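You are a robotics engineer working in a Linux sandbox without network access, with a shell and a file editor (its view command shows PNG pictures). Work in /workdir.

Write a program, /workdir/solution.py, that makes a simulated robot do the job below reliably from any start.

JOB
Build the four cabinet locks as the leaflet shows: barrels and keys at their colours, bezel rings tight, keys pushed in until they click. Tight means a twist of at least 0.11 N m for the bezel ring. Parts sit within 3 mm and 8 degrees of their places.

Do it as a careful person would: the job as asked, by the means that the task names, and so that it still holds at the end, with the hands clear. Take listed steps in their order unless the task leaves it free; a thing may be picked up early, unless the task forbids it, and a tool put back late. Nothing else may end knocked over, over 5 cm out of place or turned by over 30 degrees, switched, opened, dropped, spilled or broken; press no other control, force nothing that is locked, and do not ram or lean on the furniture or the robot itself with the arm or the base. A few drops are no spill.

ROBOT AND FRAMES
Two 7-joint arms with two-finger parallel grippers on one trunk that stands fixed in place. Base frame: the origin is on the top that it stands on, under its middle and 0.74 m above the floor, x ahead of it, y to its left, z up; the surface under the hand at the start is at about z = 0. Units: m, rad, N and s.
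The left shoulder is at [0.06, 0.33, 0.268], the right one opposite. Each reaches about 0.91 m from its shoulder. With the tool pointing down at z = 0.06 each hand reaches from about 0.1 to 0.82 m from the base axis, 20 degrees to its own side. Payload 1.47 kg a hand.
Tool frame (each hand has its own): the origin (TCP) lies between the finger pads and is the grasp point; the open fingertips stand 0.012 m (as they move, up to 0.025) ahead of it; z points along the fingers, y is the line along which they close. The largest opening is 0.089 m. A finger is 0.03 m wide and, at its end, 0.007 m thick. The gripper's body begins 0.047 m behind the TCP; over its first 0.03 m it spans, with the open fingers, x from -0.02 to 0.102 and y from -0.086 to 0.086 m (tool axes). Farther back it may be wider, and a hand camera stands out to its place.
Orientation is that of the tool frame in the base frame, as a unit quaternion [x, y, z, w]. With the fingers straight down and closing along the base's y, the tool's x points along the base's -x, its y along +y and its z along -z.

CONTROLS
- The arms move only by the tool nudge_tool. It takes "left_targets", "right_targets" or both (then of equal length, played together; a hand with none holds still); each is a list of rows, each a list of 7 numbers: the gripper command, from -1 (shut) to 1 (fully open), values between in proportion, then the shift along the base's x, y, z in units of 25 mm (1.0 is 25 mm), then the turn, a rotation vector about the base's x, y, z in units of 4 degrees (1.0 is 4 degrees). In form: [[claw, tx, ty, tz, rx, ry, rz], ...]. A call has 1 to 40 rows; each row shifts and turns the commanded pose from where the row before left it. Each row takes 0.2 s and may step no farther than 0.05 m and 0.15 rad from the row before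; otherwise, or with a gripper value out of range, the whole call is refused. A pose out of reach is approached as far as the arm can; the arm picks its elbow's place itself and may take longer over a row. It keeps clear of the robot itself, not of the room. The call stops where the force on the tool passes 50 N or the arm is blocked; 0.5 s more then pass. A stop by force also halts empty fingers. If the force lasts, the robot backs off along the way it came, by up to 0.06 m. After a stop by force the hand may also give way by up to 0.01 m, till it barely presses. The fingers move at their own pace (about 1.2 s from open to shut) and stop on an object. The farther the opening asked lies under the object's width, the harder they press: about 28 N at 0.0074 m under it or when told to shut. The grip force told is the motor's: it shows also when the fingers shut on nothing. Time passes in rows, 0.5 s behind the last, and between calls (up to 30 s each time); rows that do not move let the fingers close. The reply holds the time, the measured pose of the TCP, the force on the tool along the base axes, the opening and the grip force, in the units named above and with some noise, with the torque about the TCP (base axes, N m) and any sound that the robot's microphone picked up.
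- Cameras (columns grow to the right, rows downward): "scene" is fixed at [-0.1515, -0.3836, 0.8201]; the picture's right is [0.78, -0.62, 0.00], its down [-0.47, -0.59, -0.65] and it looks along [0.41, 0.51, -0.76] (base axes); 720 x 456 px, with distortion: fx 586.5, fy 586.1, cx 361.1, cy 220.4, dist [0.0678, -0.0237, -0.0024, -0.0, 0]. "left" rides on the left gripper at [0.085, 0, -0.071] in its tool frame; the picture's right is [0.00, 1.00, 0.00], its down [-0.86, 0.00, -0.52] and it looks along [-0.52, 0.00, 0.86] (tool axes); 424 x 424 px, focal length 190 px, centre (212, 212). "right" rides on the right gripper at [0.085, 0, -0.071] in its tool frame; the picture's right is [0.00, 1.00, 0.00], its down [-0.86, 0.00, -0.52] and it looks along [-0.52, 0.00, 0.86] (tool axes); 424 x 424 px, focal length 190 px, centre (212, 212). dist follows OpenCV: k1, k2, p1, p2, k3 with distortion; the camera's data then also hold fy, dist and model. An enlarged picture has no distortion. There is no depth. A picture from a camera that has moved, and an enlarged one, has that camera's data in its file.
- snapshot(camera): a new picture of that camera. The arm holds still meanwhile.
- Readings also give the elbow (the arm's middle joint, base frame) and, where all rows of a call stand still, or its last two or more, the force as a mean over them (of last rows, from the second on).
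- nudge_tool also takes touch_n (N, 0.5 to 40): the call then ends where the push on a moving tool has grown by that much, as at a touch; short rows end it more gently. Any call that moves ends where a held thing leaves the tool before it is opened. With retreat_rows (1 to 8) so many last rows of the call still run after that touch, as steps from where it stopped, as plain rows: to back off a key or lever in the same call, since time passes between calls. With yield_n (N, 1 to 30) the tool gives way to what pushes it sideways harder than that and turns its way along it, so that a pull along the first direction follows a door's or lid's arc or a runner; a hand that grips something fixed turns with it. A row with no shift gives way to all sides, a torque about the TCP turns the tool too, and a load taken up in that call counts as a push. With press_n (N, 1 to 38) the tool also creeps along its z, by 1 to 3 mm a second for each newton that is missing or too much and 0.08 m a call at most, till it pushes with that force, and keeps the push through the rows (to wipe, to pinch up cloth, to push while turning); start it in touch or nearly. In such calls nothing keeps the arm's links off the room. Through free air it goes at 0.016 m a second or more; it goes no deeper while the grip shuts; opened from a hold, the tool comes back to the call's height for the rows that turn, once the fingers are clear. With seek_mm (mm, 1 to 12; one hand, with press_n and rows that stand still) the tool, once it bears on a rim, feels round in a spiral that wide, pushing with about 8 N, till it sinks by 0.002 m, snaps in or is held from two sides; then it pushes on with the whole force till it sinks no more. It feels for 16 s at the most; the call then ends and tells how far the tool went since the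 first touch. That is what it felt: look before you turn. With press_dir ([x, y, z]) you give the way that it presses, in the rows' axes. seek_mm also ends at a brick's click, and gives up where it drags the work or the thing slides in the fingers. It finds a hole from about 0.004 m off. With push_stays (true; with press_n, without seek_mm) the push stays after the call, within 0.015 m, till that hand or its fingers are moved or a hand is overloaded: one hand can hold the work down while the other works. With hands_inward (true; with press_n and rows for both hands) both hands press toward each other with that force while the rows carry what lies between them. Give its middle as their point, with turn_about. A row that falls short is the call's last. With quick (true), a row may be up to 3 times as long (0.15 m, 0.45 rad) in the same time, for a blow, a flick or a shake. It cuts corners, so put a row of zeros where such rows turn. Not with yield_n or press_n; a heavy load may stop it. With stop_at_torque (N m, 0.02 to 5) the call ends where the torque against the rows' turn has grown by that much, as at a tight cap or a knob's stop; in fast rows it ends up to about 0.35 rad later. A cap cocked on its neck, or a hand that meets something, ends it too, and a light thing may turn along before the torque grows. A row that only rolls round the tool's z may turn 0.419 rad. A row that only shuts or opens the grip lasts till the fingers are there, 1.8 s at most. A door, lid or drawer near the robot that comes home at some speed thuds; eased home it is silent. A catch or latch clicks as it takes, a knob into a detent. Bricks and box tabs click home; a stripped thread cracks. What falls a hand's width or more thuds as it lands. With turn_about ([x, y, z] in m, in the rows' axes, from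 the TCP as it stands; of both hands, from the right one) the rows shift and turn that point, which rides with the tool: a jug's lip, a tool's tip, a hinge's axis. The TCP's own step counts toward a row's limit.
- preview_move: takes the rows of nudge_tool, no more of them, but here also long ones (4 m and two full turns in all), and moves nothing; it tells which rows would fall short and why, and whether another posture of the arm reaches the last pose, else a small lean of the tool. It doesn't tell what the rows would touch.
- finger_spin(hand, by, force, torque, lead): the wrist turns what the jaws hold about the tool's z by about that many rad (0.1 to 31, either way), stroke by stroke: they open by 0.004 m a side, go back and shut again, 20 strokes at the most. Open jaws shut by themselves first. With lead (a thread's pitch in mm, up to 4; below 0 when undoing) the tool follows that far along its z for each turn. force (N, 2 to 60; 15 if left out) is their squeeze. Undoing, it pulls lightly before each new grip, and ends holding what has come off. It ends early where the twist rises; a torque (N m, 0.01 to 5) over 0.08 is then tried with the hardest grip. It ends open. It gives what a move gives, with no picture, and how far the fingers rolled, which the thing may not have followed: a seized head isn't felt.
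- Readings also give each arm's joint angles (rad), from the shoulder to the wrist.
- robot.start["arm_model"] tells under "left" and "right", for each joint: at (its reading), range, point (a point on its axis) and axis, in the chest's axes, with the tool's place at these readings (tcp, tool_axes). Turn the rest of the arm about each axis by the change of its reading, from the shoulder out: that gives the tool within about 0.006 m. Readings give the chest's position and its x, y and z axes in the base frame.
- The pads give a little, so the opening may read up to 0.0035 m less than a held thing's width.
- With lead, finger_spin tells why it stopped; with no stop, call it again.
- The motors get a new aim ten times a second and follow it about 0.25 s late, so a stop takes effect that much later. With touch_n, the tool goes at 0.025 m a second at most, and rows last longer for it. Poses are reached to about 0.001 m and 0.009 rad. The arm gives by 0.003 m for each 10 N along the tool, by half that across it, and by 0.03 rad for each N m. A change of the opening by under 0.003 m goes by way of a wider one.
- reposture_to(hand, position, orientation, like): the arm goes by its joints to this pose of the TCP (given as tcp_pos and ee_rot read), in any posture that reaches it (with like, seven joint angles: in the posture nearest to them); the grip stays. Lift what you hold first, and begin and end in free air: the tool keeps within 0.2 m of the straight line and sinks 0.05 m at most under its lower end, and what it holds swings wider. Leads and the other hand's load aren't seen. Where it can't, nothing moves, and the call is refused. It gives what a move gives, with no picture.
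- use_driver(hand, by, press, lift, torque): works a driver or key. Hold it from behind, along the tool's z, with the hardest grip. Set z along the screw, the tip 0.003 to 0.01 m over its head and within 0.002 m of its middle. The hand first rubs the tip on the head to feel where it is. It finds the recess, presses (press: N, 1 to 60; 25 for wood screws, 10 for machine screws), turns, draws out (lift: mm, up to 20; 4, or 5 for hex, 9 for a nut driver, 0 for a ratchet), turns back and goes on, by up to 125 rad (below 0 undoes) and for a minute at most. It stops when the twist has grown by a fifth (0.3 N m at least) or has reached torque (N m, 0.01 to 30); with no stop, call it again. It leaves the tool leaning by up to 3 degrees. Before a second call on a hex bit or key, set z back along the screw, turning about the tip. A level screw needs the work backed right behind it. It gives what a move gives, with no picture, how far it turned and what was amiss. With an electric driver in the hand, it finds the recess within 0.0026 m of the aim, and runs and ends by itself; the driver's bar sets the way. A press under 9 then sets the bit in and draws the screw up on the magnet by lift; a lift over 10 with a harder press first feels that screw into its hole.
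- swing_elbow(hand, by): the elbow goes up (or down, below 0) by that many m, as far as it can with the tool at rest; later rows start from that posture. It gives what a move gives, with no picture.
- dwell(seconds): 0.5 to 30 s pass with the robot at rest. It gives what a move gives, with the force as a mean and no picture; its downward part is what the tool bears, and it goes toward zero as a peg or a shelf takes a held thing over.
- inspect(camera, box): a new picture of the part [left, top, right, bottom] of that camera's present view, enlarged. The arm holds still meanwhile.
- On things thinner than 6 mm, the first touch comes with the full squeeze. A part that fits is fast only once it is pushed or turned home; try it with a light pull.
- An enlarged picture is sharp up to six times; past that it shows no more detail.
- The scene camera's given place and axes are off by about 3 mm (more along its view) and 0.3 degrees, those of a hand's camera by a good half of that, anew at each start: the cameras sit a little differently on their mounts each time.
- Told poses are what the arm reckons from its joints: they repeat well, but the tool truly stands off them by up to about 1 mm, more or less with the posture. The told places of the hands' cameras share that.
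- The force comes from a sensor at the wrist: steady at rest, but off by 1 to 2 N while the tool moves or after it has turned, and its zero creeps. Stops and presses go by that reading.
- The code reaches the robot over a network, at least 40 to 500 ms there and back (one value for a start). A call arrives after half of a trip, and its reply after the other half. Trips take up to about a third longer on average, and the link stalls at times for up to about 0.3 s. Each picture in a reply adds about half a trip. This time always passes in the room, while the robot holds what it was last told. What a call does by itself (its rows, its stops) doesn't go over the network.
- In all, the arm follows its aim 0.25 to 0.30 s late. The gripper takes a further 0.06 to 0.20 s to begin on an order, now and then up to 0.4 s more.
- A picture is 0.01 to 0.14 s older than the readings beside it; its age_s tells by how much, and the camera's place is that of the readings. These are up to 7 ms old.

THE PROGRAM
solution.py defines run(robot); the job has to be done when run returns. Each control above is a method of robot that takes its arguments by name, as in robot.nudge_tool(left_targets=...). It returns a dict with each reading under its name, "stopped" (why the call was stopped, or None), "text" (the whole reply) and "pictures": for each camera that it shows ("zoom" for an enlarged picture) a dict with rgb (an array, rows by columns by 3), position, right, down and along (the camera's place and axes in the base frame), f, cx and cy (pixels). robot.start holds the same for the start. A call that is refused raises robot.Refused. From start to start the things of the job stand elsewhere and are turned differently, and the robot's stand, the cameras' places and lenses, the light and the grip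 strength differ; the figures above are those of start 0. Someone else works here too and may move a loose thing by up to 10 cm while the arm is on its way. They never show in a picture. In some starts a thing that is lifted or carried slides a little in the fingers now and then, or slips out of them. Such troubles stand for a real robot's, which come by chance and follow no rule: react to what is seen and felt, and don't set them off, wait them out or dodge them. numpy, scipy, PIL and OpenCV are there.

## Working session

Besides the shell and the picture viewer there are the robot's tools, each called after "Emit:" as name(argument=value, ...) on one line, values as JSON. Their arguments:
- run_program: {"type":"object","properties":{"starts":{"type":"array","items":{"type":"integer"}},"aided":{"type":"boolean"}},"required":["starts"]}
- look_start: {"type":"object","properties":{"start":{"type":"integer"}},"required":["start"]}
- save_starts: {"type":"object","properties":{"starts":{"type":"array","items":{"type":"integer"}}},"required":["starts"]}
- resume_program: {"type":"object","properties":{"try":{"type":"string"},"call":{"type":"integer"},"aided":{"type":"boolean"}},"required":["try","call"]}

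Start 0 reads:
time_s: 0.0
left_tcp_pos: [0.3799, 0.0941, 0.3352]
left_ee_rot: [0.001, 1.0, 0.0, 0.001]
left_contact_force: [0.0, 0.0, 0.0]
left_torque: [0.0, 0.0, 0.0]
left_grip_width: 0.0887
left_grip_force: 0.1
left_joint angles: [0.75, -0.279, -0.098, 2.019, -0.028, 1.398, -2.482]
left_elbow: [0.041, 0.355, 0.564]
right_tcp_pos: [0.4045, -0.2236, 0.3136]
right_ee_rot: [-0.002, 1.0, 0.0, 0.0]
right_contact_force: [0.0, 0.0, 0.0]
right_torque: [0.0, 0.0, 0.0]
right_grip_width: 0.0887
right_grip_force: 0.0
right_joint angles: [1.353, -0.639, -0.785, 2.166, -0.438, 1.47, -2.421]
right_elbow: [0.065, -0.4802, 0.5251]
chest position: [0.0001, -0.0001, 0.268]
chest axes: [[1.0, 0.0004, 0.0], [-0.0004, 1.0, 0.0], [0.0, 0.0, 1.0]]
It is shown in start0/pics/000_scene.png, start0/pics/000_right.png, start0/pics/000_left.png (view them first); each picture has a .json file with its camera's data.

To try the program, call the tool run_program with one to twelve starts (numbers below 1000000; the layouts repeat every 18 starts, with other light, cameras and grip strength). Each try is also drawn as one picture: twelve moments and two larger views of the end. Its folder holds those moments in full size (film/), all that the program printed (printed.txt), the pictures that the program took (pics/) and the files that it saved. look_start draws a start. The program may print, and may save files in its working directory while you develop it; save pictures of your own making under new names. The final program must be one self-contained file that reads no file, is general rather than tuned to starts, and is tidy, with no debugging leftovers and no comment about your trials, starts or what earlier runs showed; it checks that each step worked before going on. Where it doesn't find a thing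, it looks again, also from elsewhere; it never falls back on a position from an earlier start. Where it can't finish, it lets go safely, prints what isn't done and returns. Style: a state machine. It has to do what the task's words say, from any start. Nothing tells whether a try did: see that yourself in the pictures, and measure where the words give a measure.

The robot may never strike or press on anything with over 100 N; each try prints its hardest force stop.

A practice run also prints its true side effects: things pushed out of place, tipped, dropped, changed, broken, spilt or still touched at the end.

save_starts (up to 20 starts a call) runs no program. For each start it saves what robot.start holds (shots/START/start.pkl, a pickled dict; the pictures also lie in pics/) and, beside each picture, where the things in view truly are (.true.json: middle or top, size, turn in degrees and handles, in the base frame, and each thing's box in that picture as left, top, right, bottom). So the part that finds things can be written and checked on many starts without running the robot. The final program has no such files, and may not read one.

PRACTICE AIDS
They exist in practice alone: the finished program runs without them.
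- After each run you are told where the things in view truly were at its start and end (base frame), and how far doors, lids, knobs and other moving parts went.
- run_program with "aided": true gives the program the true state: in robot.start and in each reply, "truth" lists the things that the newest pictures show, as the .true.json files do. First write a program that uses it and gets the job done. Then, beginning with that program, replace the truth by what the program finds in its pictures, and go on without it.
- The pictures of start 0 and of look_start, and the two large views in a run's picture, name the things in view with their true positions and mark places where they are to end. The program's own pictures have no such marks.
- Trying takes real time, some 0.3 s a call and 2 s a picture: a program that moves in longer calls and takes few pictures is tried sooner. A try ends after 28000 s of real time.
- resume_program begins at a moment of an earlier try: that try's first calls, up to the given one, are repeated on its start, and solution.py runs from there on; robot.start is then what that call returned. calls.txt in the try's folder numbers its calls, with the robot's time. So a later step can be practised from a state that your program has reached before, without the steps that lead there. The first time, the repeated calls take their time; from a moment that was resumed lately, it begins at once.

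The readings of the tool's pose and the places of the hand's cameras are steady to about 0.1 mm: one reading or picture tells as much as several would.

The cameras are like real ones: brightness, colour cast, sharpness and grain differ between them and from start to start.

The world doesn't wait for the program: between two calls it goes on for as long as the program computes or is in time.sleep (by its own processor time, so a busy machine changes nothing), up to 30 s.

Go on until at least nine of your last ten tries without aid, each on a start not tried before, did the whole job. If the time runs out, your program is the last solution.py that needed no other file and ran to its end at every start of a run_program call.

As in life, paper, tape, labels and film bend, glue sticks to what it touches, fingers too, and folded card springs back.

```bash
cd /workdir; ls -laR . | head -50; cat start0/pics/*.json; nproc; free -g
```

```text
.:
total 16
drwxr-xr-x  4 agent agent 4096 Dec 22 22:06 .
drwxr-xr-x 22 root  root  4096 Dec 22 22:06 ..
drwxr-xr-x  2 agent agent 4096 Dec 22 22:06 pics
drwxr-xr-x  3 agent agent 4096 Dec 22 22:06 start0

./pics:
total 8
drwxr-xr-x 2 agent agent 4096 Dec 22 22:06 .
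drwxr-xr-x 4 agent agent 4096 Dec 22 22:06 ..

./start0:
total 12
drwxr-xr-x 3 agent agent 4096 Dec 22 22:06 .
drwxr-xr-x 4 agent agent 4096 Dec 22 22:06 ..
drwxr-xr-x 2 agent agent 4096 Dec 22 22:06 pics

./start0/pics:
total 984
drwxr-xr-x 2 agent agent   4096 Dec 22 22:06 .
drwxr-xr-x 3 agent agent   4096 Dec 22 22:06 ..
-rw-r--r-- 1 agent agent    195 Jan  1  1970 000_left.json
-rw-r--r-- 1 agent agent 257635 Jan  1  1970 000_left.png
-rw-r--r-- 1 agent agent    196 Jan  1  1970 000_right.json
-rw-r--r-- 1 agent agent 280292 Jan  1  1970 000_right.png
-rw-r--r-- 1 agent agent    276 Jan  1  1970 000_scene.json
-rw-r--r-- 1 agent agent 443901 Jan  1  1970 000_scene.png
{"position": [0.2946, 0.094, 0.4069], "right": [0.0003, 1.0, -0.0018], "down": [0.8546, 0.0006, 0.5193], "along": [0.5193, -0.0017, -0.8546], "f": 190.2, "cx": 212.0, "cy": 212.0, "age_s": 0.017}{"position": [0.3203, -0.224, 0.3843], "right": [-0.0037, 1.0, -0.0014], "down": [0.8549, 0.0039, 0.5189], "along": [0.5189, 0.0007, -0.8549], "f": 190.2, "cx": 212.0, "cy": 212.0, "age_s": 0.024}{"position": [-0.1515, -0.3836, 0.8201], "right": [0.7825, -0.6227, 0.0], "down": [-0.4726, -0.5938, -0.6511], "along": [0.4055, 0.5095, -0.7589], "f": 586.5, "cx": 361.1, "cy": 220.4, "fy": 586.1, "dist": [0.0678, -0.0237, -0.0024, -0.0, 0], "model": "radial", "age_s": 0.03}2
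               total        used        free      shared  buff/cache   available
Mem:               3           0           3           0           0           3
Swap:              0           0           0
```

View /workdir/start0/pics/000_scene.png

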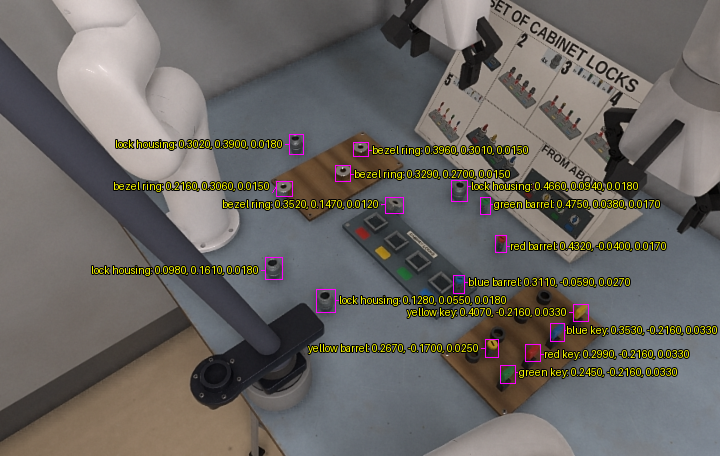

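View /workdir/start0/pics/000_right.png

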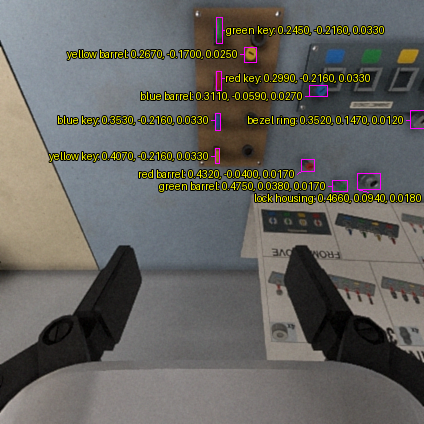

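View /workdir/start0/pics/000_left.png

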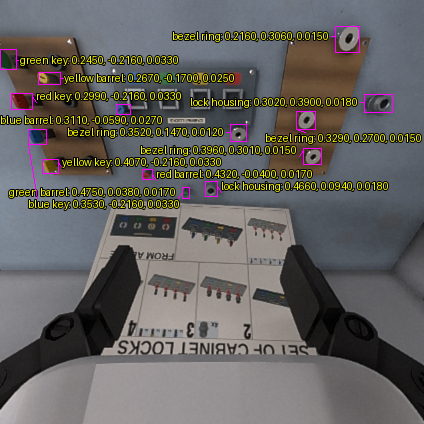

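Emit:
save_starts(starts=[0,1,2,3,4,5,6,7,8,9,10,11,12,13,14,15,16,17])

```text
shots/0: start.pkl, pics/000_scene.true.json, pics/000_right.true.json, pics/000_left.true.json
shots/1: start.pkl, pics/000_scene.true.json, pics/000_right.true.json, pics/000_left.true.json
shots/2: start.pkl, pics/000_scene.true.json, pics/000_right.true.json, pics/000_left.true.json
shots/3: start.pkl, pics/000_scene.true.json, pics/000_right.true.json, pics/000_left.true.json
shots/4: start.pkl, pics/000_scene.true.json, pics/000_right.true.json, pics/000_left.true.json
shots/5: start.pkl, pics/000_scene.true.json, pics/000_right.true.json, pics/000_left.true.json
shots/6: start.pkl, pics/000_scene.true.json, pics/000_right.true.json, pics/000_left.true.json
shots/7: start.pkl, pics/000_scene.true.json, pics/000_right.true.json, pics/000_left.true.json
shots/8: start.pkl, pics/000_scene.true.json, pics/000_right.true.json, pics/000_left.true.json
shots/9: start.pkl, pics/000_scene.true.json, pics/000_right.true.json, pics/000_left.true.json
shots/10: start.pkl, pics/000_scene.true.json, pics/000_right.true.json, pics/000_left.true.json
shots/11: start.pkl, pics/000_scene.true.json, pics/000_right.true.json, pics/000_left.true.json
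shots/12: start.pkl, pics/000_scene.true.json, pics/000_right.true.json, pics/000_left.true.json
shots/13: start.pkl, pics/000_scene.true.json, pics/000_right.true.json, pics/000_left.true.json
shots/14: start.pkl, pics/000_scene.true.json, pics/000_right.true.json, pics/000_left.true.json
shots/15: start.pkl, pics/000_scene.true.json, pics/000_right.true.json, pics/000_left.true.json
shots/16: start.pkl, pics/000_scene.true.json, pics/000_right.true.json, pics/000_left.true.json
shots/17: start.pkl, pics/000_scene.true.json, pics/000_right.true.json, pics/000_left.true.json
```

```bash
cd /workdir; ls -R shots/0; cat shots/0/pics/*scene.true.json; python3 -c "
import pickle
d=pickle.load(open('shots/0/start.pkl','rb'))
for k,v in d.items():
    if k!='pictures': print(k,':',v)
print(d['pictures']['scene'].keys())
"; python3 -V; pip list 2>/dev/null
```

```text
shots/0:
pics
start.pkl

shots/0/pics:
000_left.json
000_left.png
000_left.true.json
000_right.json
000_right.png
000_right.true.json
000_scene.json
000_scene.png
000_scene.true.json
{"time_s": 0.0, "things": [{"name": "lock housing", "centre": [0.098, 0.161, 0.018], "size": [0.028, 0.028, 0.035], "yaw": 153.0, "tilt": 0, "foot_top_z": [0.0, 0.035], "box": [265, 257, 282, 279]}, {"name": "red barrel", "centre": [0.432, -0.04, 0.017], "size": [0.014, 0.015, 0.034], "yaw": 6.0, "tilt": 0, "foot_top_z": [0.0, 0.034], "box": [495, 235, 506, 252]}, {"name": "lock housing", "centre": [0.128, 0.055, 0.018], "size": [0.028, 0.028, 0.035], "yaw": -35.0, "tilt": 0, "foot_top_z": [0.0, 0.035], "box": [316, 289, 335, 312]}, {"name": "yellow barrel", "centre": [0.267, -0.17, 0.025], "size": [0.014, 0.015, 0.034], "yaw": -22.0, "tilt": 0, "foot_top_z": [0.008, 0.042], "box": [485, 339, 498, 357]}, {"name": "lock housing", "centre":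 [0.302, 0.39, 0.018], "size": [0.028, 0.028, 0.035], "yaw": 40.0, "tilt": 0, "foot_top_z": [0.0, 0.035], "box": [289, 134, 303, 154]}, {"name": "green barrel", "centre": [0.475, 0.038, 0.017], "size": [0.014, 0.015, 0.034], "yaw": -180.0, "tilt": 0, "foot_top_z": [0.0, 0.034], "box": [480, 197, 490, 214]}, {"name": "lock housing", "centre": [0.466, 0.094, 0.018], "size": [0.028, 0.028, 0.035], "yaw": 85.0, "tilt": 0, "foot_top_z": [0.0, 0.035], "box": [451, 180, 467, 201]}, {"name": "blue barrel", "centre": [0.311, -0.059, 0.027], "size": [0.014, 0.015, 0.034], "yaw": 39.0, "tilt": 0, "foot_top_z": [0.01, 0.044], "box": [453, 275, 464, 293]}, {"name": "bezel ring", "centre": [0.216, 0.306, 0.015], "size": [0.029, 0.029, 0.013], "yaw": -115.0, "tilt": 0, "foot_top_z": [0.008, 0.021], "box": [276, 181, 292, 196]}, {"name": "red key", "centre": [0.299, -0.216, 0.033], "size": [0.006, 0.024, 0.051], "yaw": -90.0, "tilt": 1, "foot_top_z": [0.008, 0.059], "box": [525, 344, 540, 361]}, {"name": "bezel ring", "centre": [0.329, 0.27, 0.015], "size": [0.029, 0.029, 0.013], "yaw": 171.0, "tilt": 0, "foot_top_z": [0.008, 0.021], "box": [335, 165, 350, 181]}, {"name": "yellow key", "centre": [0.407, -0.216, 0.033], "size": [0.006, 0.024, 0.051], "yaw": -90.0, "tilt": 1, "foot_top_z": [0.008, 0.059], "box": [573, 304, 588, 321]}, {"name": "bezel ring", "centre": [0.352, 0.147, 0.012], "size": [0.029, 0.029, 0.013], "yaw": -161.0, "tilt": 27, "foot_top_z": [-0.002, 0.027], "box": [385, 197, 403, 213]}, {"name": "green key", "centre": [0.245, -0.216, 0.033], "size": [0.006, 0.024, 0.051], "yaw": -90.0, "tilt": 1, "foot_top_z": [0.008, 0.059], "box": [500, 365, 515, 383]}, {"name": "bezel ring", "centre": [0.396, 0.301, 0.015], "size": [0.029, 0.029, 0.013], "yaw": 33.0, "tilt": 0, "foot_top_z":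 [0.008, 0.021], "box": [353, 142, 368, 156]}, {"name": "blue key", "centre": [0.353, -0.216, 0.033], "size": [0.006, 0.024, 0.051], "yaw": -90.0, "tilt": 1, "foot_top_z": [0.008, 0.059], "box": [550, 323, 564, 341]}]}stopped : None
text : time_s: 0.0
left_tcp_pos: [0.3799, 0.0941, 0.3352]
left_ee_rot: [0.001, 1.0, 0.0, 0.001]
left_contact_force: [0.0, 0.0, 0.0]
left_torque: [0.0, 0.0, 0.0]
left_grip_width: 0.0887
left_grip_force: 0.1
left_joint angles: [0.75, -0.279, -0.098, 2.019, -0.028, 1.398, -2.482]
left_elbow: [0.041, 0.355, 0.564]
right_tcp_pos: [0.4045, -0.2236, 0.3136]
right_ee_rot: [-0.002, 1.0, 0.0, 0.0]
right_contact_force: [0.0, 0.0, 0.0]
right_torque: [0.0, 0.0, 0.0]
right_grip_width: 0.0887
right_grip_force: 0.0
right_joint angles: [1.353, -0.639, -0.785, 2.166, -0.438, 1.47, -2.421]
right_elbow: [0.065, -0.4802, 0.5251]
chest position: [0.0001, -0.0001, 0.268]
chest axes: [[1.0, 0.0004, 0.0], [-0.0004, 1.0, 0.0], [0.0, 0.0, 1.0]]
time_s : 0.0
left_tcp_pos : [0.3799, 0.0941, 0.3352]
left_ee_rot : [0.001, 1.0, 0.0, 0.001]
left_contact_force : [0.0, 0.0, 0.0]
left_torque : [0.0, 0.0, 0.0]
left_grip_width : 0.0887
left_grip_force : 0.1
left_joint angles : [0.75, -0.279, -0.098, 2.019, -0.028, 1.398, -2.482]
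left_elbow : [0.041, 0.355, 0.564]
right_tcp_pos : [0.4045, -0.2236, 0.3136]
right_ee_rot : [-0.002, 1.0, 0.0, 0.0]
right_contact_force : [0.0, 0.0, 0.0]
right_torque : [0.0, 0.0, 0.0]
right_grip_width : 0.0887
right_grip_force : 0.0
right_joint angles : [1.353, -0.639, -0.785, 2.166, -0.438, 1.47, -2.421]
right_elbow : [0.065, -0.4802, 0.5251]
chest position : [0.0001, -0.0001, 0.268]
chest axes : [[1.0, 0.0004, 0.0], [-0.0004, 1.0, 0.0], [0.0, 0.0, 1.0]]
arm_model : {'left': {'at': [0.74997, -0.2789, -0.09774, 2.02022, -0.0274, 1.39783, -2.48221], 'range': [[-3.05433, 3.05433], [-2.02458, 2.05949], [-3.05433, 3.05433], [-0.05236, 3.15905], [-3.05433, 3.05433], [-1.65806, 3.10669], [-3.05433, 3.05433]], 'point': [[0.06, 0.33, 0.0], [0.06, 0.33, 0.0], [0.001, 0.385, 0.2817], [0.0412, 0.3545, 0.2961], [0.3194, 0.141, 0.3139], [0.3194, 0.141, 0.3139], [0.3796, 0.0943, 0.217]], 'axis': [[0.0, 0.0, -1.0], [0.6817, 0.7317, 0.0], [0.2014, -0.1877, -0.9614], [0.6097, 0.7922, -0.0269], [-0.778, 0.6046, 0.1708], [0.6136, 0.7896, 0.0001], [-0.0011, 0.0007, 1.0]], 'slides': [False, False, False, False, False, False, False], 'tcp': [0.3797, 0.0942, 0.0672], 'tool_axes': [[-1.0, 0.0013, -0.0011], [0.0013, 1.0, -0.0007], [0.0011, -0.0007, -1.0]]}, 'right': {'at': [1.35298, -0.63966, -0.78592, 2.16665, -0.43878, 1.46887, -2.4206], 'range': [[-3.05433, 3.05433], [-2.02458, 2.05949], [-3.05433, 3.05433], [-0.05236, 3.15905], [-3.05433, 3.05433], [-1.65806, 3.10669], [-3.05433, 3.05433]], 'point': [[0.06, -0.33, 0.0], [0.06, -0.33, 0.0], [0.0222, -0.5008, 0.2351], [0.0649, -0.4797, 0.2573], [0.3473, -0.274, 0.2924], [0.3473, -0.274, 0.2924], [0.4043, -0.2237, 0.1955]], 'axis': [[0.0, 0.0, 1.0], [-0.9764, 0.216, 0.0], [-0.1289, -0.5828, 0.8023], [-0.5675, 0.7069, 0.4223], [0.7454, 0.6588,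 -0.1012], [-0.6623, 0.7493, -0.0005], [0.0007, 0.0, -1.0]], 'slides': [False, False, False, False, False, False, False], 'tcp': [0.4044, -0.2237, 0.0457], 'tool_axes': [[-1.0, -0.0029, -0.0007], [-0.0029, 1.0, 0.0], [0.0007, 0.0, -1.0]]}}
dict_keys(['position', 'right', 'down', 'along', 'f', 'cx', 'cy', 'fy', 'dist', 'model', 'age_s', 'rgb'])
Python 3.13.15
```

```bash
cd /workdir; python3 -c "
import numpy, scipy, cv2, PIL; print(numpy.__version__, scipy.__version__, cv2.__version__, PIL.__version__)
import cv2, numpy as np
for g in range(3):
    ims=[cv2.imread(f'shots/{i}/pics/000_scene.png') for i in range(g*6,g*6+6)]
    cv2.imwrite(f'pics/m{g}.png', np.vstack([np.hstack(ims[i:i+2]) for i in (0,2,4)]))
"
python3 -c "import matplotlib" ; python3 -c "import mujoco"; python3 -c "import torch"; python3 -c "import sklearn"; which gcc g++
python3 - <<'E'
import json
for i in range(18):
    print('---',i)
    seen={}
    for c in ('scene','left','right'):
        for t in json.load(open(f'/workdir/shots/{i}/pics/000_{c}.true.json'))['things']:
            seen.setdefault((t['name'],tuple(t['centre'])),[t,''])[1]+=c[0]
    for k in sorted(seen):
        t,c=seen[k]; print(t['name'],t['centre'],t['size'],t['yaw'],t['tilt'],t['foot_top_z'],c, {a:b for a,b in t.items() if a not in ('name','centre','size','yaw','tilt','foot_top_z','box')} or '')
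E
```

```text
2.3.5 1.16.1 4.12.0 12.3.0
--- 0
bezel ring [0.216, 0.306, 0.015] [0.029, 0.029, 0.013] -115.0 0 [0.008, 0.021] slr 
bezel ring [0.329, 0.27, 0.015] [0.029, 0.029, 0.013] 171.0 0 [0.008, 0.021] slr 
bezel ring [0.352, 0.147, 0.012] [0.029, 0.029, 0.013] -161.0 27 [-0.002, 0.027] slr 
bezel ring [0.396, 0.301, 0.015] [0.029, 0.029, 0.013] 33.0 0 [0.008, 0.021] slr 
blue barrel [0.311, -0.059, 0.027] [0.014, 0.015, 0.034] 39.0 0 [0.01, 0.044] slr 
blue key [0.353, -0.216, 0.033] [0.006, 0.024, 0.051] -90.0 1 [0.008, 0.059] slr 
green barrel [0.475, 0.038, 0.017] [0.014, 0.015, 0.034] -180.0 0 [0.0, 0.034] slr 
green key [0.245, -0.216, 0.033] [0.006, 0.024, 0.051] -90.0 1 [0.008, 0.059] slr 
lock housing [0.098, 0.161, 0.018] [0.028, 0.028, 0.035] 153.0 0 [0.0, 0.035] slr 
lock housing [0.128, 0.055, 0.018] [0.028, 0.028, 0.035] -35.0 0 [0.0, 0.035] slr 
lock housing [0.302, 0.39, 0.018] [0.028, 0.028, 0.035] 40.0 0 [0.0, 0.035] slr 
lock housing [0.466, 0.094, 0.018] [0.028, 0.028, 0.035] 85.0 0 [0.0, 0.035] slr 
red barrel [0.432, -0.04, 0.017] [0.014, 0.015, 0.034] 6.0 0 [0.0, 0.034] slr 
red key [0.299, -0.216, 0.033] [0.006, 0.024, 0.051] -90.0 1 [0.008, 0.059] slr 
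yellow barrel [0.267, -0.17, 0.025] [0.014, 0.015, 0.034] -22.0 0 [0.008, 0.042] slr 
yellow key [0.407, -0.216, 0.033] [0.006, 0.024, 0.051] -90.0 1 [0.008, 0.059] slr 
--- 1
bezel ring [0.233, 0.332, 0.007] [0.029, 0.029, 0.013] -6.0 0 [0.0, 0.013] slr 
bezel ring [0.314, 0.386, 0.007] [0.029, 0.029, 0.013] -15.0 0 [0.0, 0.013] slr 
bezel ring [0.364, 0.262, 0.015] [0.029, 0.029, 0.013] -87.0 0 [0.008, 0.021] slr 
bezel ring [0.5, 0.278, 0.007] [0.029, 0.029, 0.013] -167.0 0 [0.0, 0.013] slr 
blue barrel [0.299, -0.207, 0.025] [0.014, 0.015, 0.034] -90.0 0 [0.008, 0.042] slr 
blue key [0.353, -0.266, 0.033] [0.006, 0.024, 0.051] -90.0 1 [0.008, 0.059] slr 
green barrel [0.468, -0.075, 0.017] [0.014, 0.015, 0.034] -114.0 0 [0.0, 0.034] slr 
green key [0.245, -0.266, 0.033] [0.006, 0.024, 0.051] -90.0 1 [0.008, 0.059] slr 
lock housing [0.236, 0.061, 0.018] [0.028, 0.028, 0.035] 27.0 0 [0.0, 0.035] slr 
lock housing [0.396, 0.001, 0.018] [0.028, 0.028, 0.035] 43.0 0 [0.0, 0.035] slr 
lock housing [0.417, 0.068, 0.018] [0.028, 0.028, 0.035] 27.0 0 [0.0, 0.035] slr 
lock housing [0.464, 0.129, 0.018] [0.028, 0.028, 0.035] 78.0 0 [0.0, 0.035] slr 
red barrel [0.338, -0.1, 0.027] [0.014, 0.015, 0.034] 165.0 0 [0.01, 0.044] slr 
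red key [0.299, -0.266, 0.033] [0.006, 0.024, 0.051] -90.0 1 [0.008, 0.059] slr 
yellow barrel [0.185, -0.163, 0.017] [0.014, 0.015, 0.034] 45.0 0 [0.0, 0.034] slr 
yellow key [0.407, -0.266, 0.033] [0.006, 0.024, 0.051] -90.0 1 [0.008, 0.059] slr 
--- 2
bezel ring [0.065, 0.134, 0.007] [0.029, 0.029, 0.013] 144.0 0 [0.0, 0.013] slr 
bezel ring [0.272, 0.384, 0.007] [0.029, 0.029, 0.013] 122.0 0 [0.0, 0.013] slr 
bezel ring [0.329, 0.248, 0.015] [0.029, 0.029, 0.013] -40.0 0 [0.008, 0.021] slr 
bezel ring [0.388, 0.306, 0.015] [0.029, 0.029, 0.013] 160.0 0 [0.008, 0.021] slr 
blue barrel [0.249, -0.157, 0.025] [0.014, 0.015, 0.034] -90.0 0 [0.008, 0.042] slr 
blue key [0.303, -0.216, 0.033] [0.006, 0.024, 0.051] -90.0 1 [0.008, 0.059] slr 
green barrel [0.384, -0.078, 0.017] [0.014, 0.015, 0.034] -57.0 0 [0.0, 0.034] slr 
green key [0.195, -0.216, 0.033] [0.006, 0.024, 0.051] -90.0 1 [0.008, 0.059] slr 
lock housing [0.127, -0.01, 0.018] [0.028, 0.028, 0.035] 48.0 0 [0.0, 0.035] slr 
lock housing [0.153, 0.163, 0.018] [0.028, 0.028, 0.035] 21.0 0 [0.0, 0.035] slr 
lock housing [0.328, 0.002, 0.013] [0.028, 0.028, 0.035] 90.0 100 [-0.007, 0.033] slr 
lock housing [0.357, 0.109, 0.018] [0.028, 0.028, 0.035] -5.0 0 [0.0, 0.035] slr 
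red barrel [0.336, -0.085, 0.017] [0.014, 0.015, 0.034] 74.0 0 [0.0, 0.034] slr 
red key [0.249, -0.216, 0.033] [0.006, 0.024, 0.051] -90.0 1 [0.008, 0.059] slr 
yellow barrel [0.21, -0.124, 0.025] [0.014, 0.015, 0.034] 106.0 0 [0.008, 0.042] slr 
yellow key [0.357, -0.216, 0.033] [0.006, 0.024, 0.051] -90.0 1 [0.008, 0.059] slr 
--- 3
bezel ring [0.072, 0.098, 0.007] [0.029, 0.029, 0.013] 18.0 0 [0.0, 0.013] slr 
bezel ring [0.295, 0.26, 0.015] [0.029, 0.029, 0.013] -95.0 0 [0.008, 0.021] slr 
bezel ring [0.429, 0.145, 0.007] [0.029, 0.029, 0.013] -172.0 0 [0.0, 0.013] slr 
bezel ring [0.438, 0.211, 0.011] [0.029, 0.029, 0.013] -64.0 19 [0.0, 0.022] slr 
blue barrel [0.423, -0.009, 0.017] [0.014, 0.015, 0.034] 60.0 0 [0.0, 0.034] slr 
blue key [0.353, -0.216, 0.033] [0.006, 0.024, 0.051] -90.0 1 [0.008, 0.059] slr 
green barrel [0.382, -0.032, 0.017] [0.014, 0.015, 0.034] -77.0 0 [0.0, 0.034] slr 
green key [0.245, -0.216, 0.033] [0.006, 0.024, 0.051] -90.0 1 [0.008, 0.059] slr 
lock housing [0.151, 0.093, 0.018] [0.028, 0.028, 0.035] 139.0 0 [0.0, 0.035] slr 
lock housing [0.232, 0.005, 0.018] [0.028, 0.028, 0.035] -139.0 0 [0.0, 0.035] slr 
lock housing [0.276, 0.34, 0.026] [0.028, 0.028, 0.035] 61.0 0 [0.008, 0.043] slr 
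lock housing [0.396, 0.059, 0.018] [0.028, 0.028, 0.035] 114.0 0 [0.0, 0.035] slr 
red barrel [0.388, -0.101, 0.017] [0.014, 0.015, 0.034] 170.0 0 [0.0, 0.034] slr 
red key [0.299, -0.216, 0.033] [0.006, 0.024, 0.051] -90.0 1 [0.008, 0.059] slr 
yellow barrel [0.18, -0.001, 0.017] [0.014, 0.015, 0.034] 39.0 0 [0.0, 0.034] slr 
yellow key [0.407, -0.216, 0.033] [0.006, 0.024, 0.051] -90.0 1 [0.008, 0.059] slr 
--- 4
bezel ring [0.202, 0.212, 0.011] [0.029, 0.029, 0.013] 93.0 21 [0.0, 0.023] slr 
bezel ring [0.309, 0.21, 0.015] [0.029, 0.029, 0.013] -39.0 0 [0.008, 0.021] slr 
bezel ring [0.353, 0.263, 0.015] [0.029, 0.029, 0.013] -90.0 0 [0.008, 0.021] slr 
bezel ring [0.373, 0.214, 0.015] [0.029, 0.029, 0.013] 36.0 0 [0.008, 0.021] slr 
blue barrel [0.336, -0.211, 0.025] [0.014, 0.015, 0.034] 47.0 0 [0.008, 0.042] slr 
blue key [0.353, -0.266, 0.033] [0.006, 0.024, 0.051] -90.0 1 [0.008, 0.059] slr 
green barrel [0.466, -0.231, 0.007] [0.014, 0.015, 0.034] -74.0 88 [-0.002, 0.016] slr 
green key [0.245, -0.266, 0.033] [0.006, 0.024, 0.051] -90.0 1 [0.008, 0.059] slr 
lock housing [0.113, 0.147, 0.018] [0.028, 0.028, 0.035] 145.0 0 [0.0, 0.035] slr 
lock housing [0.126, 0.045, 0.018] [0.028, 0.028, 0.035] -96.0 0 [0.0, 0.035] slr 
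lock housing [0.189, -0.054, 0.018] [0.028, 0.028, 0.035] -32.0 0 [0.0, 0.035] slr 
lock housing [0.423, 0.122, 0.018] [0.028, 0.028, 0.035] 125.0 0 [0.0, 0.035] slr 
red barrel [0.376, -0.108, 0.017] [0.014, 0.015, 0.034] -1.0 0 [0.0, 0.034] slr 
red key [0.299, -0.266, 0.033] [0.006, 0.024, 0.051] -90.0 1 [0.008, 0.059] slr 
yellow barrel [0.129, -0.086, 0.017] [0.014, 0.015, 0.034] -110.0 0 [0.0, 0.034] slr 
yellow key [0.407, -0.266, 0.033] [0.006, 0.024, 0.051] -90.0 1 [0.008, 0.059] slr 
--- 5
bezel ring [0.25, 0.241, 0.015] [0.029, 0.029, 0.013] 80.0 0 [0.008, 0.021] slr 
bezel ring [0.327, 0.177, 0.015] [0.029, 0.029, 0.013] -70.0 0 [0.008, 0.021] slr 
bezel ring [0.351, 0.327, 0.007] [0.029, 0.029, 0.013] 168.0 0 [0.0, 0.013] slr 
bezel ring [0.559, 0.158, 0.007] [0.029, 0.029, 0.013] -9.0 0 [0.0, 0.013] slr 
blue barrel [0.309, -0.107, 0.027] [0.014, 0.015, 0.034] 114.0 0 [0.01, 0.044] slr 
blue key [0.353, -0.316, 0.033] [0.006, 0.024, 0.051] -90.0 1 [0.008, 0.059] slr 
green barrel [0.41, -0.187, 0.017] [0.014, 0.015, 0.034] -160.0 0 [0.0, 0.034] slr 
green key [0.245, -0.316, 0.033] [0.006, 0.024, 0.051] -90.0 1 [0.008, 0.059] slr 
lock housing [0.107, 0.195, 0.018] [0.028, 0.028, 0.035] -161.0 0 [0.0, 0.035] slr 
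lock housing [0.238, -0.07, 0.018] [0.028, 0.028, 0.035] -46.0 0 [0.0, 0.035] slr 
lock housing [0.4, -0.009, 0.018] [0.028, 0.028, 0.035] -168.0 0 [0.0, 0.035] slr 
lock housing [0.457, 0.317, 0.018] [0.028, 0.028, 0.035] -37.0 0 [0.0, 0.035] slr 
red barrel [0.197, -0.157, 0.017] [0.014, 0.015, 0.034] -70.0 0 [0.0, 0.034] slr 
red key [0.299, -0.316, 0.033] [0.006, 0.024, 0.051] -90.0 1 [0.008, 0.059] slr 
yellow barrel [0.238, -0.237, 0.025] [0.014, 0.015, 0.034] -25.0 0 [0.008, 0.042] slr 
yellow key [0.407, -0.316, 0.033] [0.006, 0.024, 0.051] -90.0 1 [0.008, 0.059] slr 
--- 6
bezel ring [0.192, -0.03, 0.007] [0.029, 0.029, 0.013] 82.0 0 [0.0, 0.013] slr 
bezel ring [0.288, 0.192, 0.015] [0.029, 0.029, 0.013] -86.0 0 [0.008, 0.021] slr 
bezel ring [0.396, 0.008, 0.007] [0.029, 0.029, 0.013] 33.0 0 [0.0, 0.013] slr 
bezel ring [0.399, 0.183, 0.015] [0.029, 0.029, 0.013] -179.0 0 [0.008, 0.021] slr 
blue barrel [0.301, -0.165, 0.027] [0.014, 0.015, 0.034] -109.0 0 [0.01, 0.044] slr 
blue key [0.353, -0.316, 0.033] [0.006, 0.024, 0.051] -90.0 1 [0.008, 0.059] slr 
green barrel [0.454, -0.189, 0.017] [0.014, 0.015, 0.034] -28.0 0 [0.0, 0.034] slr 
green key [0.245, -0.316, 0.033] [0.006, 0.024, 0.051] -90.0 1 [0.008, 0.059] slr 
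lock housing [0.098, 0.204, 0.018] [0.028, 0.028, 0.035] 107.0 0 [0.0, 0.035] slr 
lock housing [0.438, -0.143, 0.018] [0.028, 0.028, 0.035] -94.0 0 [0.0, 0.035] slr 
lock housing [0.47, 0.297, 0.018] [0.028, 0.028, 0.035] -39.0 0 [0.0, 0.035] slr 
lock housing [0.5, 0.228, 0.018] [0.028, 0.028, 0.035] 51.0 0 [0.0, 0.035] slr 
red barrel [0.441, -0.098, 0.017] [0.014, 0.015, 0.034] 23.0 0 [0.0, 0.034] slr 
red key [0.299, -0.316, 0.033] [0.006, 0.024, 0.051] -90.0 1 [0.008, 0.059] slr 
yellow barrel [0.16, -0.088, 0.017] [0.014, 0.015, 0.034] -40.0 0 [0.0, 0.034] slr 
yellow key [0.407, -0.316, 0.033] [0.006, 0.024, 0.051] -90.0 1 [0.008, 0.059] slr 
--- 7
bezel ring [0.209, 0.198, 0.011] [0.029, 0.029, 0.013] -4.0 20 [-0.002, 0.024] slr 
bezel ring [0.269, 0.166, 0.015] [0.029, 0.029, 0.013] 97.0 0 [0.008, 0.021] slr 
bezel ring [0.38, -0.003, 0.007] [0.029, 0.029, 0.013] 89.0 0 [0.0, 0.013] slr 
bezel ring [0.45, 0.015, 0.007] [0.029, 0.029, 0.013] 101.0 0 [0.0, 0.013] slr 
blue barrel [0.368, -0.202, 0.017] [0.014, 0.015, 0.034] 80.0 0 [0.0, 0.034] slr 
blue key [0.353, -0.366, 0.033] [0.006, 0.024, 0.051] -90.0 1 [0.008, 0.059] slr 
green barrel [0.456, -0.311, 0.017] [0.014, 0.015, 0.034] -171.0 0 [0.0, 0.034] slr 
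green key [0.245, -0.366, 0.033] [0.006, 0.024, 0.051] -90.0 1 [0.008, 0.059] slr 
lock housing [0.076, -0.071, 0.018] [0.028, 0.028, 0.035] -90.0 0 [0.0, 0.035] slr 
lock housing [0.296, -0.102, 0.028] [0.028, 0.028, 0.035] 51.0 0 [0.01, 0.045] slr 
lock housing [0.449, -0.049, 0.018] [0.028, 0.028, 0.035] -100.0 0 [0.0, 0.035] slr 
lock housing [0.485, 0.169, 0.018] [0.028, 0.028, 0.035] -128.0 0 [0.0, 0.035] slr 
red barrel [0.32, -0.223, 0.027] [0.014, 0.015, 0.034] -153.0 0 [0.01, 0.044] slr 
red key [0.299, -0.366, 0.033] [0.006, 0.024, 0.051] -90.0 1 [0.008, 0.059] slr 
yellow barrel [0.245, -0.33, 0.025] [0.014, 0.015, 0.034] -150.0 0 [0.008, 0.042] slr 
yellow key [0.407, -0.366, 0.033] [0.006, 0.024, 0.051] -90.0 1 [0.008, 0.059] slr 
--- 8
bezel ring [0.139, 0.388, 0.007] [0.029, 0.029, 0.013] -115.0 0 [0.0, 0.013] slr 
bezel ring [0.226, 0.237, 0.015] [0.029, 0.029, 0.013] 117.0 0 [0.008, 0.021] slr 
bezel ring [0.254, 0.296, 0.015] [0.029, 0.029, 0.013] 56.0 0 [0.008, 0.021] slr 
bezel ring [0.383, 0.221, 0.012] [0.029, 0.029, 0.013] -29.0 27 [-0.002, 0.027] slr 
blue barrel [0.228, -0.178, 0.025] [0.014, 0.015, 0.034] 157.0 0 [0.008, 0.042] slr 
blue key [0.303, -0.216, 0.033] [0.006, 0.024, 0.051] -90.0 1 [0.008, 0.059] slr 
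green barrel [0.332, -0.16, 0.025] [0.014, 0.015, 0.034] -152.0 0 [0.008, 0.042] slr 
green key [0.195, -0.216, 0.033] [0.006, 0.024, 0.051] -90.0 1 [0.008, 0.059] slr 
lock housing [0.148, 0.159, 0.018] [0.028, 0.028, 0.035] -90.0 0 [0.0, 0.035] slr 
lock housing [0.193, -0.087, 0.018] [0.028, 0.028, 0.035] -86.0 0 [0.0, 0.035] slr 
lock housing [0.304, -0.028, 0.018] [0.028, 0.028, 0.035] -109.0 0 [0.0, 0.035] slr 
lock housing [0.367, 0.103, 0.018] [0.028, 0.028, 0.035] 99.0 0 [0.0, 0.035] slr 
red barrel [0.293, -0.142, 0.025] [0.014, 0.015, 0.034] 86.0 0 [0.008, 0.042] slr 
red key [0.249, -0.216, 0.033] [0.006, 0.024, 0.051] -90.0 1 [0.008, 0.059] slr 
yellow barrel [0.098, 0.046, 0.017] [0.014, 0.015, 0.034] -134.0 0 [0.0, 0.034] slr 
yellow key [0.357, -0.216, 0.033] [0.006, 0.024, 0.051] -90.0 1 [0.008, 0.059] slr 
--- 9
bezel ring [0.157, 0.225, 0.007] [0.029, 0.029, 0.013] 50.0 0 [0.0, 0.013] slr 
bezel ring [0.264, 0.315, 0.007] [0.029, 0.029, 0.013] -24.0 0 [0.0, 0.013] slr 
bezel ring [0.274, 0.191, 0.015] [0.029, 0.029, 0.013] -140.0 0 [0.008, 0.021] slr 
bezel ring [0.339, 0.301, 0.007] [0.029, 0.029, 0.013] 94.0 0 [0.0, 0.013] slr 
blue barrel [0.196, -0.124, 0.017] [0.014, 0.015, 0.034] -102.0 0 [0.0, 0.034] slr 
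blue key [0.353, -0.316, 0.033] [0.006, 0.024, 0.051] -90.0 1 [0.008, 0.059] slr 
green barrel [0.368, -0.202, 0.017] [0.014, 0.015, 0.034] -179.0 0 [0.0, 0.034] slr 
green key [0.245, -0.316, 0.033] [0.006, 0.024, 0.051] -90.0 1 [0.008, 0.059] slr 
lock housing [0.148, 0.044, 0.018] [0.028, 0.028, 0.035] 150.0 0 [0.0, 0.035] slr 
lock housing [0.206, 0.053, 0.018] [0.028, 0.028, 0.035] 175.0 0 [0.0, 0.035] slr 
lock housing [0.263, 0.09, 0.015] [0.028, 0.028, 0.035] -136.0 73 [-0.006, 0.037] slr 
lock housing [0.538, 0.144, 0.018] [0.028, 0.028, 0.035] 154.0 0 [0.0, 0.035] slr 
red barrel [0.353, -0.257, 0.025] [0.014, 0.015, 0.034] -90.0 0 [0.008, 0.042] slr 
red key [0.299, -0.316, 0.033] [0.006, 0.024, 0.051] -90.0 1 [0.008, 0.059] slr 
yellow barrel [0.19, -0.09, 0.017] [0.014, 0.015, 0.034] -21.0 0 [0.0, 0.034] slr 
yellow key [0.407, -0.316, 0.033] [0.006, 0.024, 0.051] -90.0 1 [0.008, 0.059] slr 
--- 10
bezel ring [0.18, 0.255, 0.007] [0.029, 0.029, 0.013] 161.0 0 [0.0, 0.013] slr 
bezel ring [0.217, 0.164, 0.015] [0.029, 0.029, 0.013] -4.0 0 [0.008, 0.021] slr 
bezel ring [0.275, 0.2, 0.015] [0.029, 0.029, 0.013] -105.0 0 [0.008, 0.021] slr 
bezel ring [0.289, 0.304, 0.007] [0.029, 0.029, 0.013] 121.0 0 [0.0, 0.013] slr 
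blue barrel [0.386, -0.166, 0.017] [0.014, 0.015, 0.034] -101.0 0 [0.0, 0.034] slr 
blue key [0.353, -0.316, 0.033] [0.006, 0.024, 0.051] -90.0 1 [0.008, 0.059] slr 
green barrel [0.559, -0.254, 0.017] [0.014, 0.015, 0.034] -155.0 0 [0.0, 0.034] slr 
green key [0.245, -0.316, 0.033] [0.006, 0.024, 0.051] -90.0 1 [0.008, 0.059] slr 
lock housing [0.125, 0.244, 0.018] [0.028, 0.028, 0.035] -117.0 0 [0.0, 0.035] slr 
lock housing [0.224, 0.082, 0.018] [0.028, 0.028, 0.035] 45.0 0 [0.0, 0.035] slr 
lock housing [0.254, -0.109, 0.028] [0.028, 0.028, 0.035] 104.0 0 [0.01, 0.045] slr 
lock housing [0.431, -0.159, 0.018] [0.028, 0.028, 0.035] -21.0 0 [0.0, 0.035] slr 
red barrel [0.353, -0.257, 0.025] [0.014, 0.015, 0.034] -90.0 0 [0.008, 0.042] slr 
red key [0.299, -0.316, 0.033] [0.006, 0.024, 0.051] -90.0 1 [0.008, 0.059] slr 
yellow barrel [0.173, -0.071, 0.017] [0.014, 0.015, 0.034] 103.0 0 [0.0, 0.034] slr 
yellow key [0.407, -0.316, 0.033] [0.006, 0.024, 0.051] -90.0 1 [0.008, 0.059] slr 
--- 11
bezel ring [0.235, 0.295, 0.015] [0.029, 0.029, 0.013] -82.0 0 [0.008, 0.021] slr 
bezel ring [0.378, 0.246, 0.015] [0.029, 0.029, 0.013] -134.0 0 [0.008, 0.021] slr 
bezel ring [0.402, 0.354, 0.007] [0.029, 0.029, 0.013] -179.0 0 [0.0, 0.013] slr 
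bezel ring [0.423, 0.119, 0.007] [0.029, 0.029, 0.013] 90.0 0 [0.0, 0.013] slr 
blue barrel [0.216, -0.153, 0.017] [0.014, 0.015, 0.034] 103.0 0 [0.0, 0.034] slr 
blue key [0.353, -0.266, 0.033] [0.006, 0.024, 0.051] -90.0 1 [0.008, 0.059] slr 
green barrel [0.474, -0.293, 0.017] [0.014, 0.015, 0.034] 143.0 0 [0.0, 0.034] slr 
green key [0.245, -0.266, 0.033] [0.006, 0.024, 0.051] -90.0 1 [0.008, 0.059] slr 
lock housing [0.159, 0.122, 0.018] [0.028, 0.028, 0.035] 118.0 0 [0.0, 0.035] slr 
lock housing [0.164, -0.061, 0.018] [0.028, 0.028, 0.035] 134.0 0 [0.0, 0.035] slr 
lock housing [0.397, -0.081, 0.018] [0.028, 0.028, 0.035] -110.0 0 [0.0, 0.035] slr 
lock housing [0.411, -0.015, 0.018] [0.028, 0.028, 0.035] -143.0 0 [0.0, 0.035] slr 
red barrel [0.45, -0.117, 0.017] [0.014, 0.015, 0.034] 58.0 0 [0.0, 0.034] slr 
red key [0.299, -0.266, 0.033] [0.006, 0.024, 0.051] -90.0 1 [0.008, 0.059] slr 
yellow barrel [0.375, -0.204, 0.025] [0.014, 0.015, 0.034] -90.0 0 [0.008, 0.042] slr 
yellow key [0.407, -0.266, 0.033] [0.006, 0.024, 0.051] -90.0 1 [0.008, 0.059] slr 
--- 12
bezel ring [0.14, 0.1, 0.007] [0.029, 0.029, 0.013] -26.0 0 [0.0, 0.013] slr 
bezel ring [0.395, 0.246, 0.015] [0.029, 0.029, 0.013] 116.0 0 [0.008, 0.021] slr 
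bezel ring [0.416, 0.186, 0.015] [0.029, 0.029, 0.013] 14.0 0 [0.008, 0.021] slr 
bezel ring [0.422, 0.103, 0.007] [0.029, 0.029, 0.013] 134.0 0 [0.0, 0.013] slr 
blue barrel [0.318, -0.152, 0.007] [0.014, 0.015, 0.034] 0.0 88 [-0.001, 0.015] slr 
blue key [0.353, -0.266, 0.033] [0.006, 0.024, 0.051] -90.0 1 [0.008, 0.059] slr 
green barrel [0.373, -0.202, 0.025] [0.014, 0.015, 0.034] -14.0 0 [0.008, 0.042] slr 
green key [0.245, -0.266, 0.033] [0.006, 0.024, 0.051] -90.0 1 [0.008, 0.059] slr 
lock housing [0.077, 0.217, 0.018] [0.028, 0.028, 0.035] -147.0 0 [0.0, 0.035] slr 
lock housing [0.078, 0.015, 0.018] [0.028, 0.028, 0.035] 111.0 0 [0.0, 0.035] slr 
lock housing [0.153, -0.034, 0.018] [0.028, 0.028, 0.035] -42.0 0 [0.0, 0.035] slr 
lock housing [0.354, 0.036, 0.018] [0.028, 0.028, 0.035] 55.0 0 [0.0, 0.035] slr 
red barrel [0.336, -0.213, 0.025] [0.014, 0.015, 0.034] -134.0 0 [0.008, 0.042] slr 
red key [0.299, -0.266, 0.033] [0.006, 0.024, 0.051] -90.0 1 [0.008, 0.059] slr 
yellow barrel [0.219, -0.121, 0.017] [0.014, 0.015, 0.034] 106.0 0 [0.0, 0.034] slr 
yellow key [0.407, -0.266, 0.033] [0.006, 0.024, 0.051] -90.0 1 [0.008, 0.059] slr 
--- 13
bezel ring [0.061, 0.215, 0.007] [0.029, 0.029, 0.013] 66.0 0 [0.0, 0.013] slr 
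bezel ring [0.282, 0.225, 0.015] [0.029, 0.029, 0.013] 131.0 0 [0.008, 0.021] slr 
bezel ring [0.391, 0.21, 0.012] [0.029, 0.029, 0.013] -89.0 22 [0.0, 0.023] slr 
bezel ring [0.511, 0.316, 0.007] [0.029, 0.029, 0.013] -92.0 0 [0.0, 0.013] slr 
blue barrel [0.302, -0.064, 0.027] [0.014, 0.015, 0.034] 52.0 0 [0.01, 0.044] slr 
blue key [0.353, -0.216, 0.033] [0.006, 0.024, 0.051] -90.0 1 [0.008, 0.059] slr 
green barrel [0.365, -0.187, 0.025] [0.014, 0.015, 0.034] 135.0 0 [0.008, 0.042] slr 
green key [0.245, -0.216, 0.033] [0.006, 0.024, 0.051] -90.0 1 [0.008, 0.059] slr 
lock housing [0.149, 0.035, 0.018] [0.028, 0.028, 0.035] -147.0 0 [0.0, 0.035] slr 
lock housing [0.204, 0.019, 0.018] [0.028, 0.028, 0.035] -133.0 0 [0.0, 0.035] slr 
lock housing [0.356, 0.344, 0.026] [0.028, 0.028, 0.035] -61.0 0 [0.008, 0.043] slr 
lock housing [0.435, 0.066, 0.018] [0.028, 0.028, 0.035] 164.0 0 [0.0, 0.035] slr 
red barrel [0.267, -0.141, 0.025] [0.014, 0.015, 0.034] 71.0 0 [0.008, 0.042] slr 
red key [0.299, -0.216, 0.033] [0.006, 0.024, 0.051] -90.0 1 [0.008, 0.059] slr 
yellow barrel [0.228, -0.129, 0.025] [0.014, 0.015, 0.034] -138.0 0 [0.008, 0.042] slr 
yellow key [0.407, -0.216, 0.033] [0.006, 0.024, 0.051] -90.0 1 [0.008, 0.059] slr 
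--- 14
bezel ring [0.152, 0.064, 0.007] [0.029, 0.029, 0.013] 6.0 0 [0.0, 0.013] slr 
bezel ring [0.164, 0.231, 0.007] [0.029, 0.029, 0.013] 11.0 0 [0.0, 0.013] slr 
bezel ring [0.267, 0.284, 0.007] [0.029, 0.029, 0.013] -130.0 0 [0.0, 0.013] slr 
bezel ring [0.45, 0.204, 0.011] [0.029, 0.029, 0.013] 95.0 17 [-0.002, 0.023] slr 
blue barrel [0.175, -0.239, 0.017] [0.014, 0.015, 0.034] -104.0 0 [0.0, 0.034] slr 
blue key [0.353, -0.366, 0.033] [0.006, 0.024, 0.051] -90.0 1 [0.008, 0.059] slr 
green barrel [0.472, -0.365, 0.017] [0.014, 0.015, 0.034] 91.0 0 [0.0, 0.034] slr 
green key [0.245, -0.366, 0.033] [0.006, 0.024, 0.051] -90.0 1 [0.008, 0.059] slr 
lock housing [0.254, -0.165, 0.028] [0.028, 0.028, 0.035] 113.0 0 [0.01, 0.045] slr 
lock housing [0.308, 0.117, 0.026] [0.028, 0.028, 0.035] 58.0 0 [0.008, 0.043] slr 
lock housing [0.394, 0.158, 0.026] [0.028, 0.028, 0.035] 133.0 0 [0.008, 0.043] slr 
lock housing [0.445, -0.119, 0.018] [0.028, 0.028, 0.035] 100.0 0 [0.0, 0.035] slr 
red barrel [0.384, -0.176, 0.017] [0.014, 0.015, 0.034] -2.0 0 [0.0, 0.034] slr 
red key [0.299, -0.366, 0.033] [0.006, 0.024, 0.051] -90.0 1 [0.008, 0.059] slr 
yellow barrel [0.226, -0.232, 0.017] [0.014, 0.015, 0.034] 115.0 0 [0.0, 0.034] slr 
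yellow key [0.407, -0.366, 0.033] [0.006, 0.024, 0.051] -90.0 1 [0.008, 0.059] slr 
--- 15
bezel ring [0.148, 0.183, 0.011] [0.029, 0.029, 0.013] -63.0 17 [-0.002, 0.023] slr 
bezel ring [0.211, 0.207, 0.015] [0.029, 0.029, 0.013] 67.0 0 [0.008, 0.021] slr 
bezel ring [0.375, 0.304, 0.012] [0.029, 0.029, 0.013] -20.0 26 [-0.002, 0.026] slr 
bezel ring [0.43, 0.302, 0.007] [0.029, 0.029, 0.013] -22.0 0 [0.0, 0.013] slr 
blue barrel [0.271, -0.211, 0.025] [0.014, 0.015, 0.034] -63.0 0 [0.008, 0.042] slr 
blue key [0.303, -0.266, 0.033] [0.006, 0.024, 0.051] -90.0 1 [0.008, 0.059] slr 
green barrel [0.405, -0.161, 0.017] [0.014, 0.015, 0.034] 164.0 0 [0.0, 0.034] slr 
green key [0.195, -0.266, 0.033] [0.006, 0.024, 0.051] -90.0 1 [0.008, 0.059] slr 
lock housing [0.021, 0.224, 0.018] [0.028, 0.028, 0.035] -111.0 0 [0.0, 0.035] slr 
lock housing [0.308, 0.371, 0.018] [0.028, 0.028, 0.035] 176.0 0 [0.0, 0.035] slr 
lock housing [0.341, 0.12, 0.018] [0.028, 0.028, 0.035] 43.0 0 [0.0, 0.035] slr 
lock housing [0.351, 0.059, 0.018] [0.028, 0.028, 0.035] 67.0 0 [0.0, 0.035] slr 
red barrel [0.353, -0.104, 0.017] [0.014, 0.015, 0.034] -171.0 0 [0.0, 0.034] slr 
red key [0.249, -0.266, 0.033] [0.006, 0.024, 0.051] -90.0 1 [0.008, 0.059] slr 
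yellow barrel [0.083, -0.217, 0.017] [0.014, 0.015, 0.034] 42.0 0 [0.0, 0.034] slr 
yellow key [0.357, -0.266, 0.033] [0.006, 0.024, 0.051] -90.0 1 [0.008, 0.059] slr 
--- 16
bezel ring [0.121, 0.193, 0.007] [0.029, 0.029, 0.013] -109.0 0 [0.0, 0.013] slr 
bezel ring [0.325, 0.175, 0.015] [0.029, 0.029, 0.013] -42.0 0 [0.008, 0.021] slr 
bezel ring [0.382, 0.213, 0.015] [0.029, 0.029, 0.013] 177.0 0 [0.008, 0.021] slr 
bezel ring [0.451, 0.165, 0.011] [0.029, 0.029, 0.013] 149.0 20 [-0.002, 0.024] slr 
blue barrel [0.262, -0.149, 0.027] [0.014, 0.015, 0.034] 28.0 0 [0.01, 0.044] slr 
blue key [0.353, -0.316, 0.033] [0.006, 0.024, 0.051] -90.0 1 [0.008, 0.059] slr 
green barrel [0.449, -0.155, 0.017] [0.014, 0.015, 0.034] 96.0 0 [0.0, 0.034] slr 
green key [0.245, -0.316, 0.033] [0.006, 0.024, 0.051] -90.0 1 [0.008, 0.059] slr 
lock housing [0.107, 0.087, 0.018] [0.028, 0.028, 0.035] -102.0 0 [0.0, 0.035] slr 
lock housing [0.165, -0.013, 0.018] [0.028, 0.028, 0.035] -169.0 0 [0.0, 0.035] slr 
lock housing [0.222, 0.241, 0.026] [0.028, 0.028, 0.035] -24.0 0 [0.008, 0.043] slr 
lock housing [0.509, 0.203, 0.018] [0.028, 0.028, 0.035] -49.0 0 [0.0, 0.035] slr 
red barrel [0.37, -0.267, 0.025] [0.014, 0.015, 0.034] 83.0 0 [0.008, 0.042] slr 
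red key [0.299, -0.316, 0.033] [0.006, 0.024, 0.051] -90.0 1 [0.008, 0.059] slr 
yellow barrel [0.182, -0.157, 0.017] [0.014, 0.015, 0.034] -51.0 0 [0.0, 0.034] slr 
yellow key [0.407, -0.316, 0.033] [0.006, 0.024, 0.051] -90.0 1 [0.008, 0.059] slr 
--- 17
bezel ring [0.123, 0.261, 0.007] [0.029, 0.029, 0.013] -111.0 0 [0.0, 0.013] slr 
bezel ring [0.318, 0.262, 0.015] [0.029, 0.029, 0.013] -96.0 0 [0.008, 0.021] slr 
bezel ring [0.333, 0.315, 0.015] [0.029, 0.029, 0.013] -90.0 0 [0.008, 0.021] slr 
bezel ring [0.442, 0.142, 0.007] [0.029, 0.029, 0.013] 152.0 0 [0.0, 0.013] slr 
blue barrel [0.268, -0.151, 0.025] [0.014, 0.015, 0.034] -168.0 0 [0.008, 0.042] slr 
blue key [0.353, -0.216, 0.033] [0.006, 0.024, 0.051] -90.0 1 [0.008, 0.059] slr 
green barrel [0.397, -0.055, 0.017] [0.014, 0.015, 0.034] 162.0 0 [0.0, 0.034] slr 
green key [0.245, -0.216, 0.033] [0.006, 0.024, 0.051] -90.0 1 [0.008, 0.059] slr 
lock housing [0.171, -0.018, 0.018] [0.028, 0.028, 0.035] 140.0 0 [0.0, 0.035] slr 
lock housing [0.305, 0.048, 0.028] [0.028, 0.028, 0.035] 25.0 0 [0.01, 0.045] slr 
lock housing [0.399, 0.263, 0.026] [0.028, 0.028, 0.035] -95.0 0 [0.008, 0.043] slr 
lock housing [0.431, 0.393, 0.018] [0.028, 0.028, 0.035] 4.0 0 [0.0, 0.035] slr 
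red barrel [0.398, 0.016, 0.017] [0.014, 0.015, 0.034] -100.0 0 [0.0, 0.034] slr 
red key [0.299, -0.216, 0.033] [0.006, 0.024, 0.051] -90.0 1 [0.008, 0.059] slr 
yellow barrel [0.207, -0.096, 0.017] [0.014, 0.015, 0.034] -157.0 0 [0.0, 0.034] slr 
yellow key [0.407, -0.216, 0.033] [0.006, 0.024, 0.051] -90.0 1 [0.008, 0.059] slr Traceback (most recent call last):
  File "<string>", line 1, in <module>
    import matplotlib
ModuleNotFoundError: No module named 'matplotlib'
Traceback (most recent call last):
  File "<string>", line 1, in <module>
    import torch
ModuleNotFoundError: No module named 'torch'
Traceback (most recent call last):
  File "<string>", line 1, in <module>
    import sklearn
ModuleNotFoundError: No module named 'sklearn'
which: no gcc in (/usr/local/sbin:/usr/local/bin:/usr/sbin:/usr/bin:/sbin:/bin)
which: no g++ in (/usr/local/sbin:/usr/local/bin:/usr/sbin:/usr/bin:/sbin:/bin)
```

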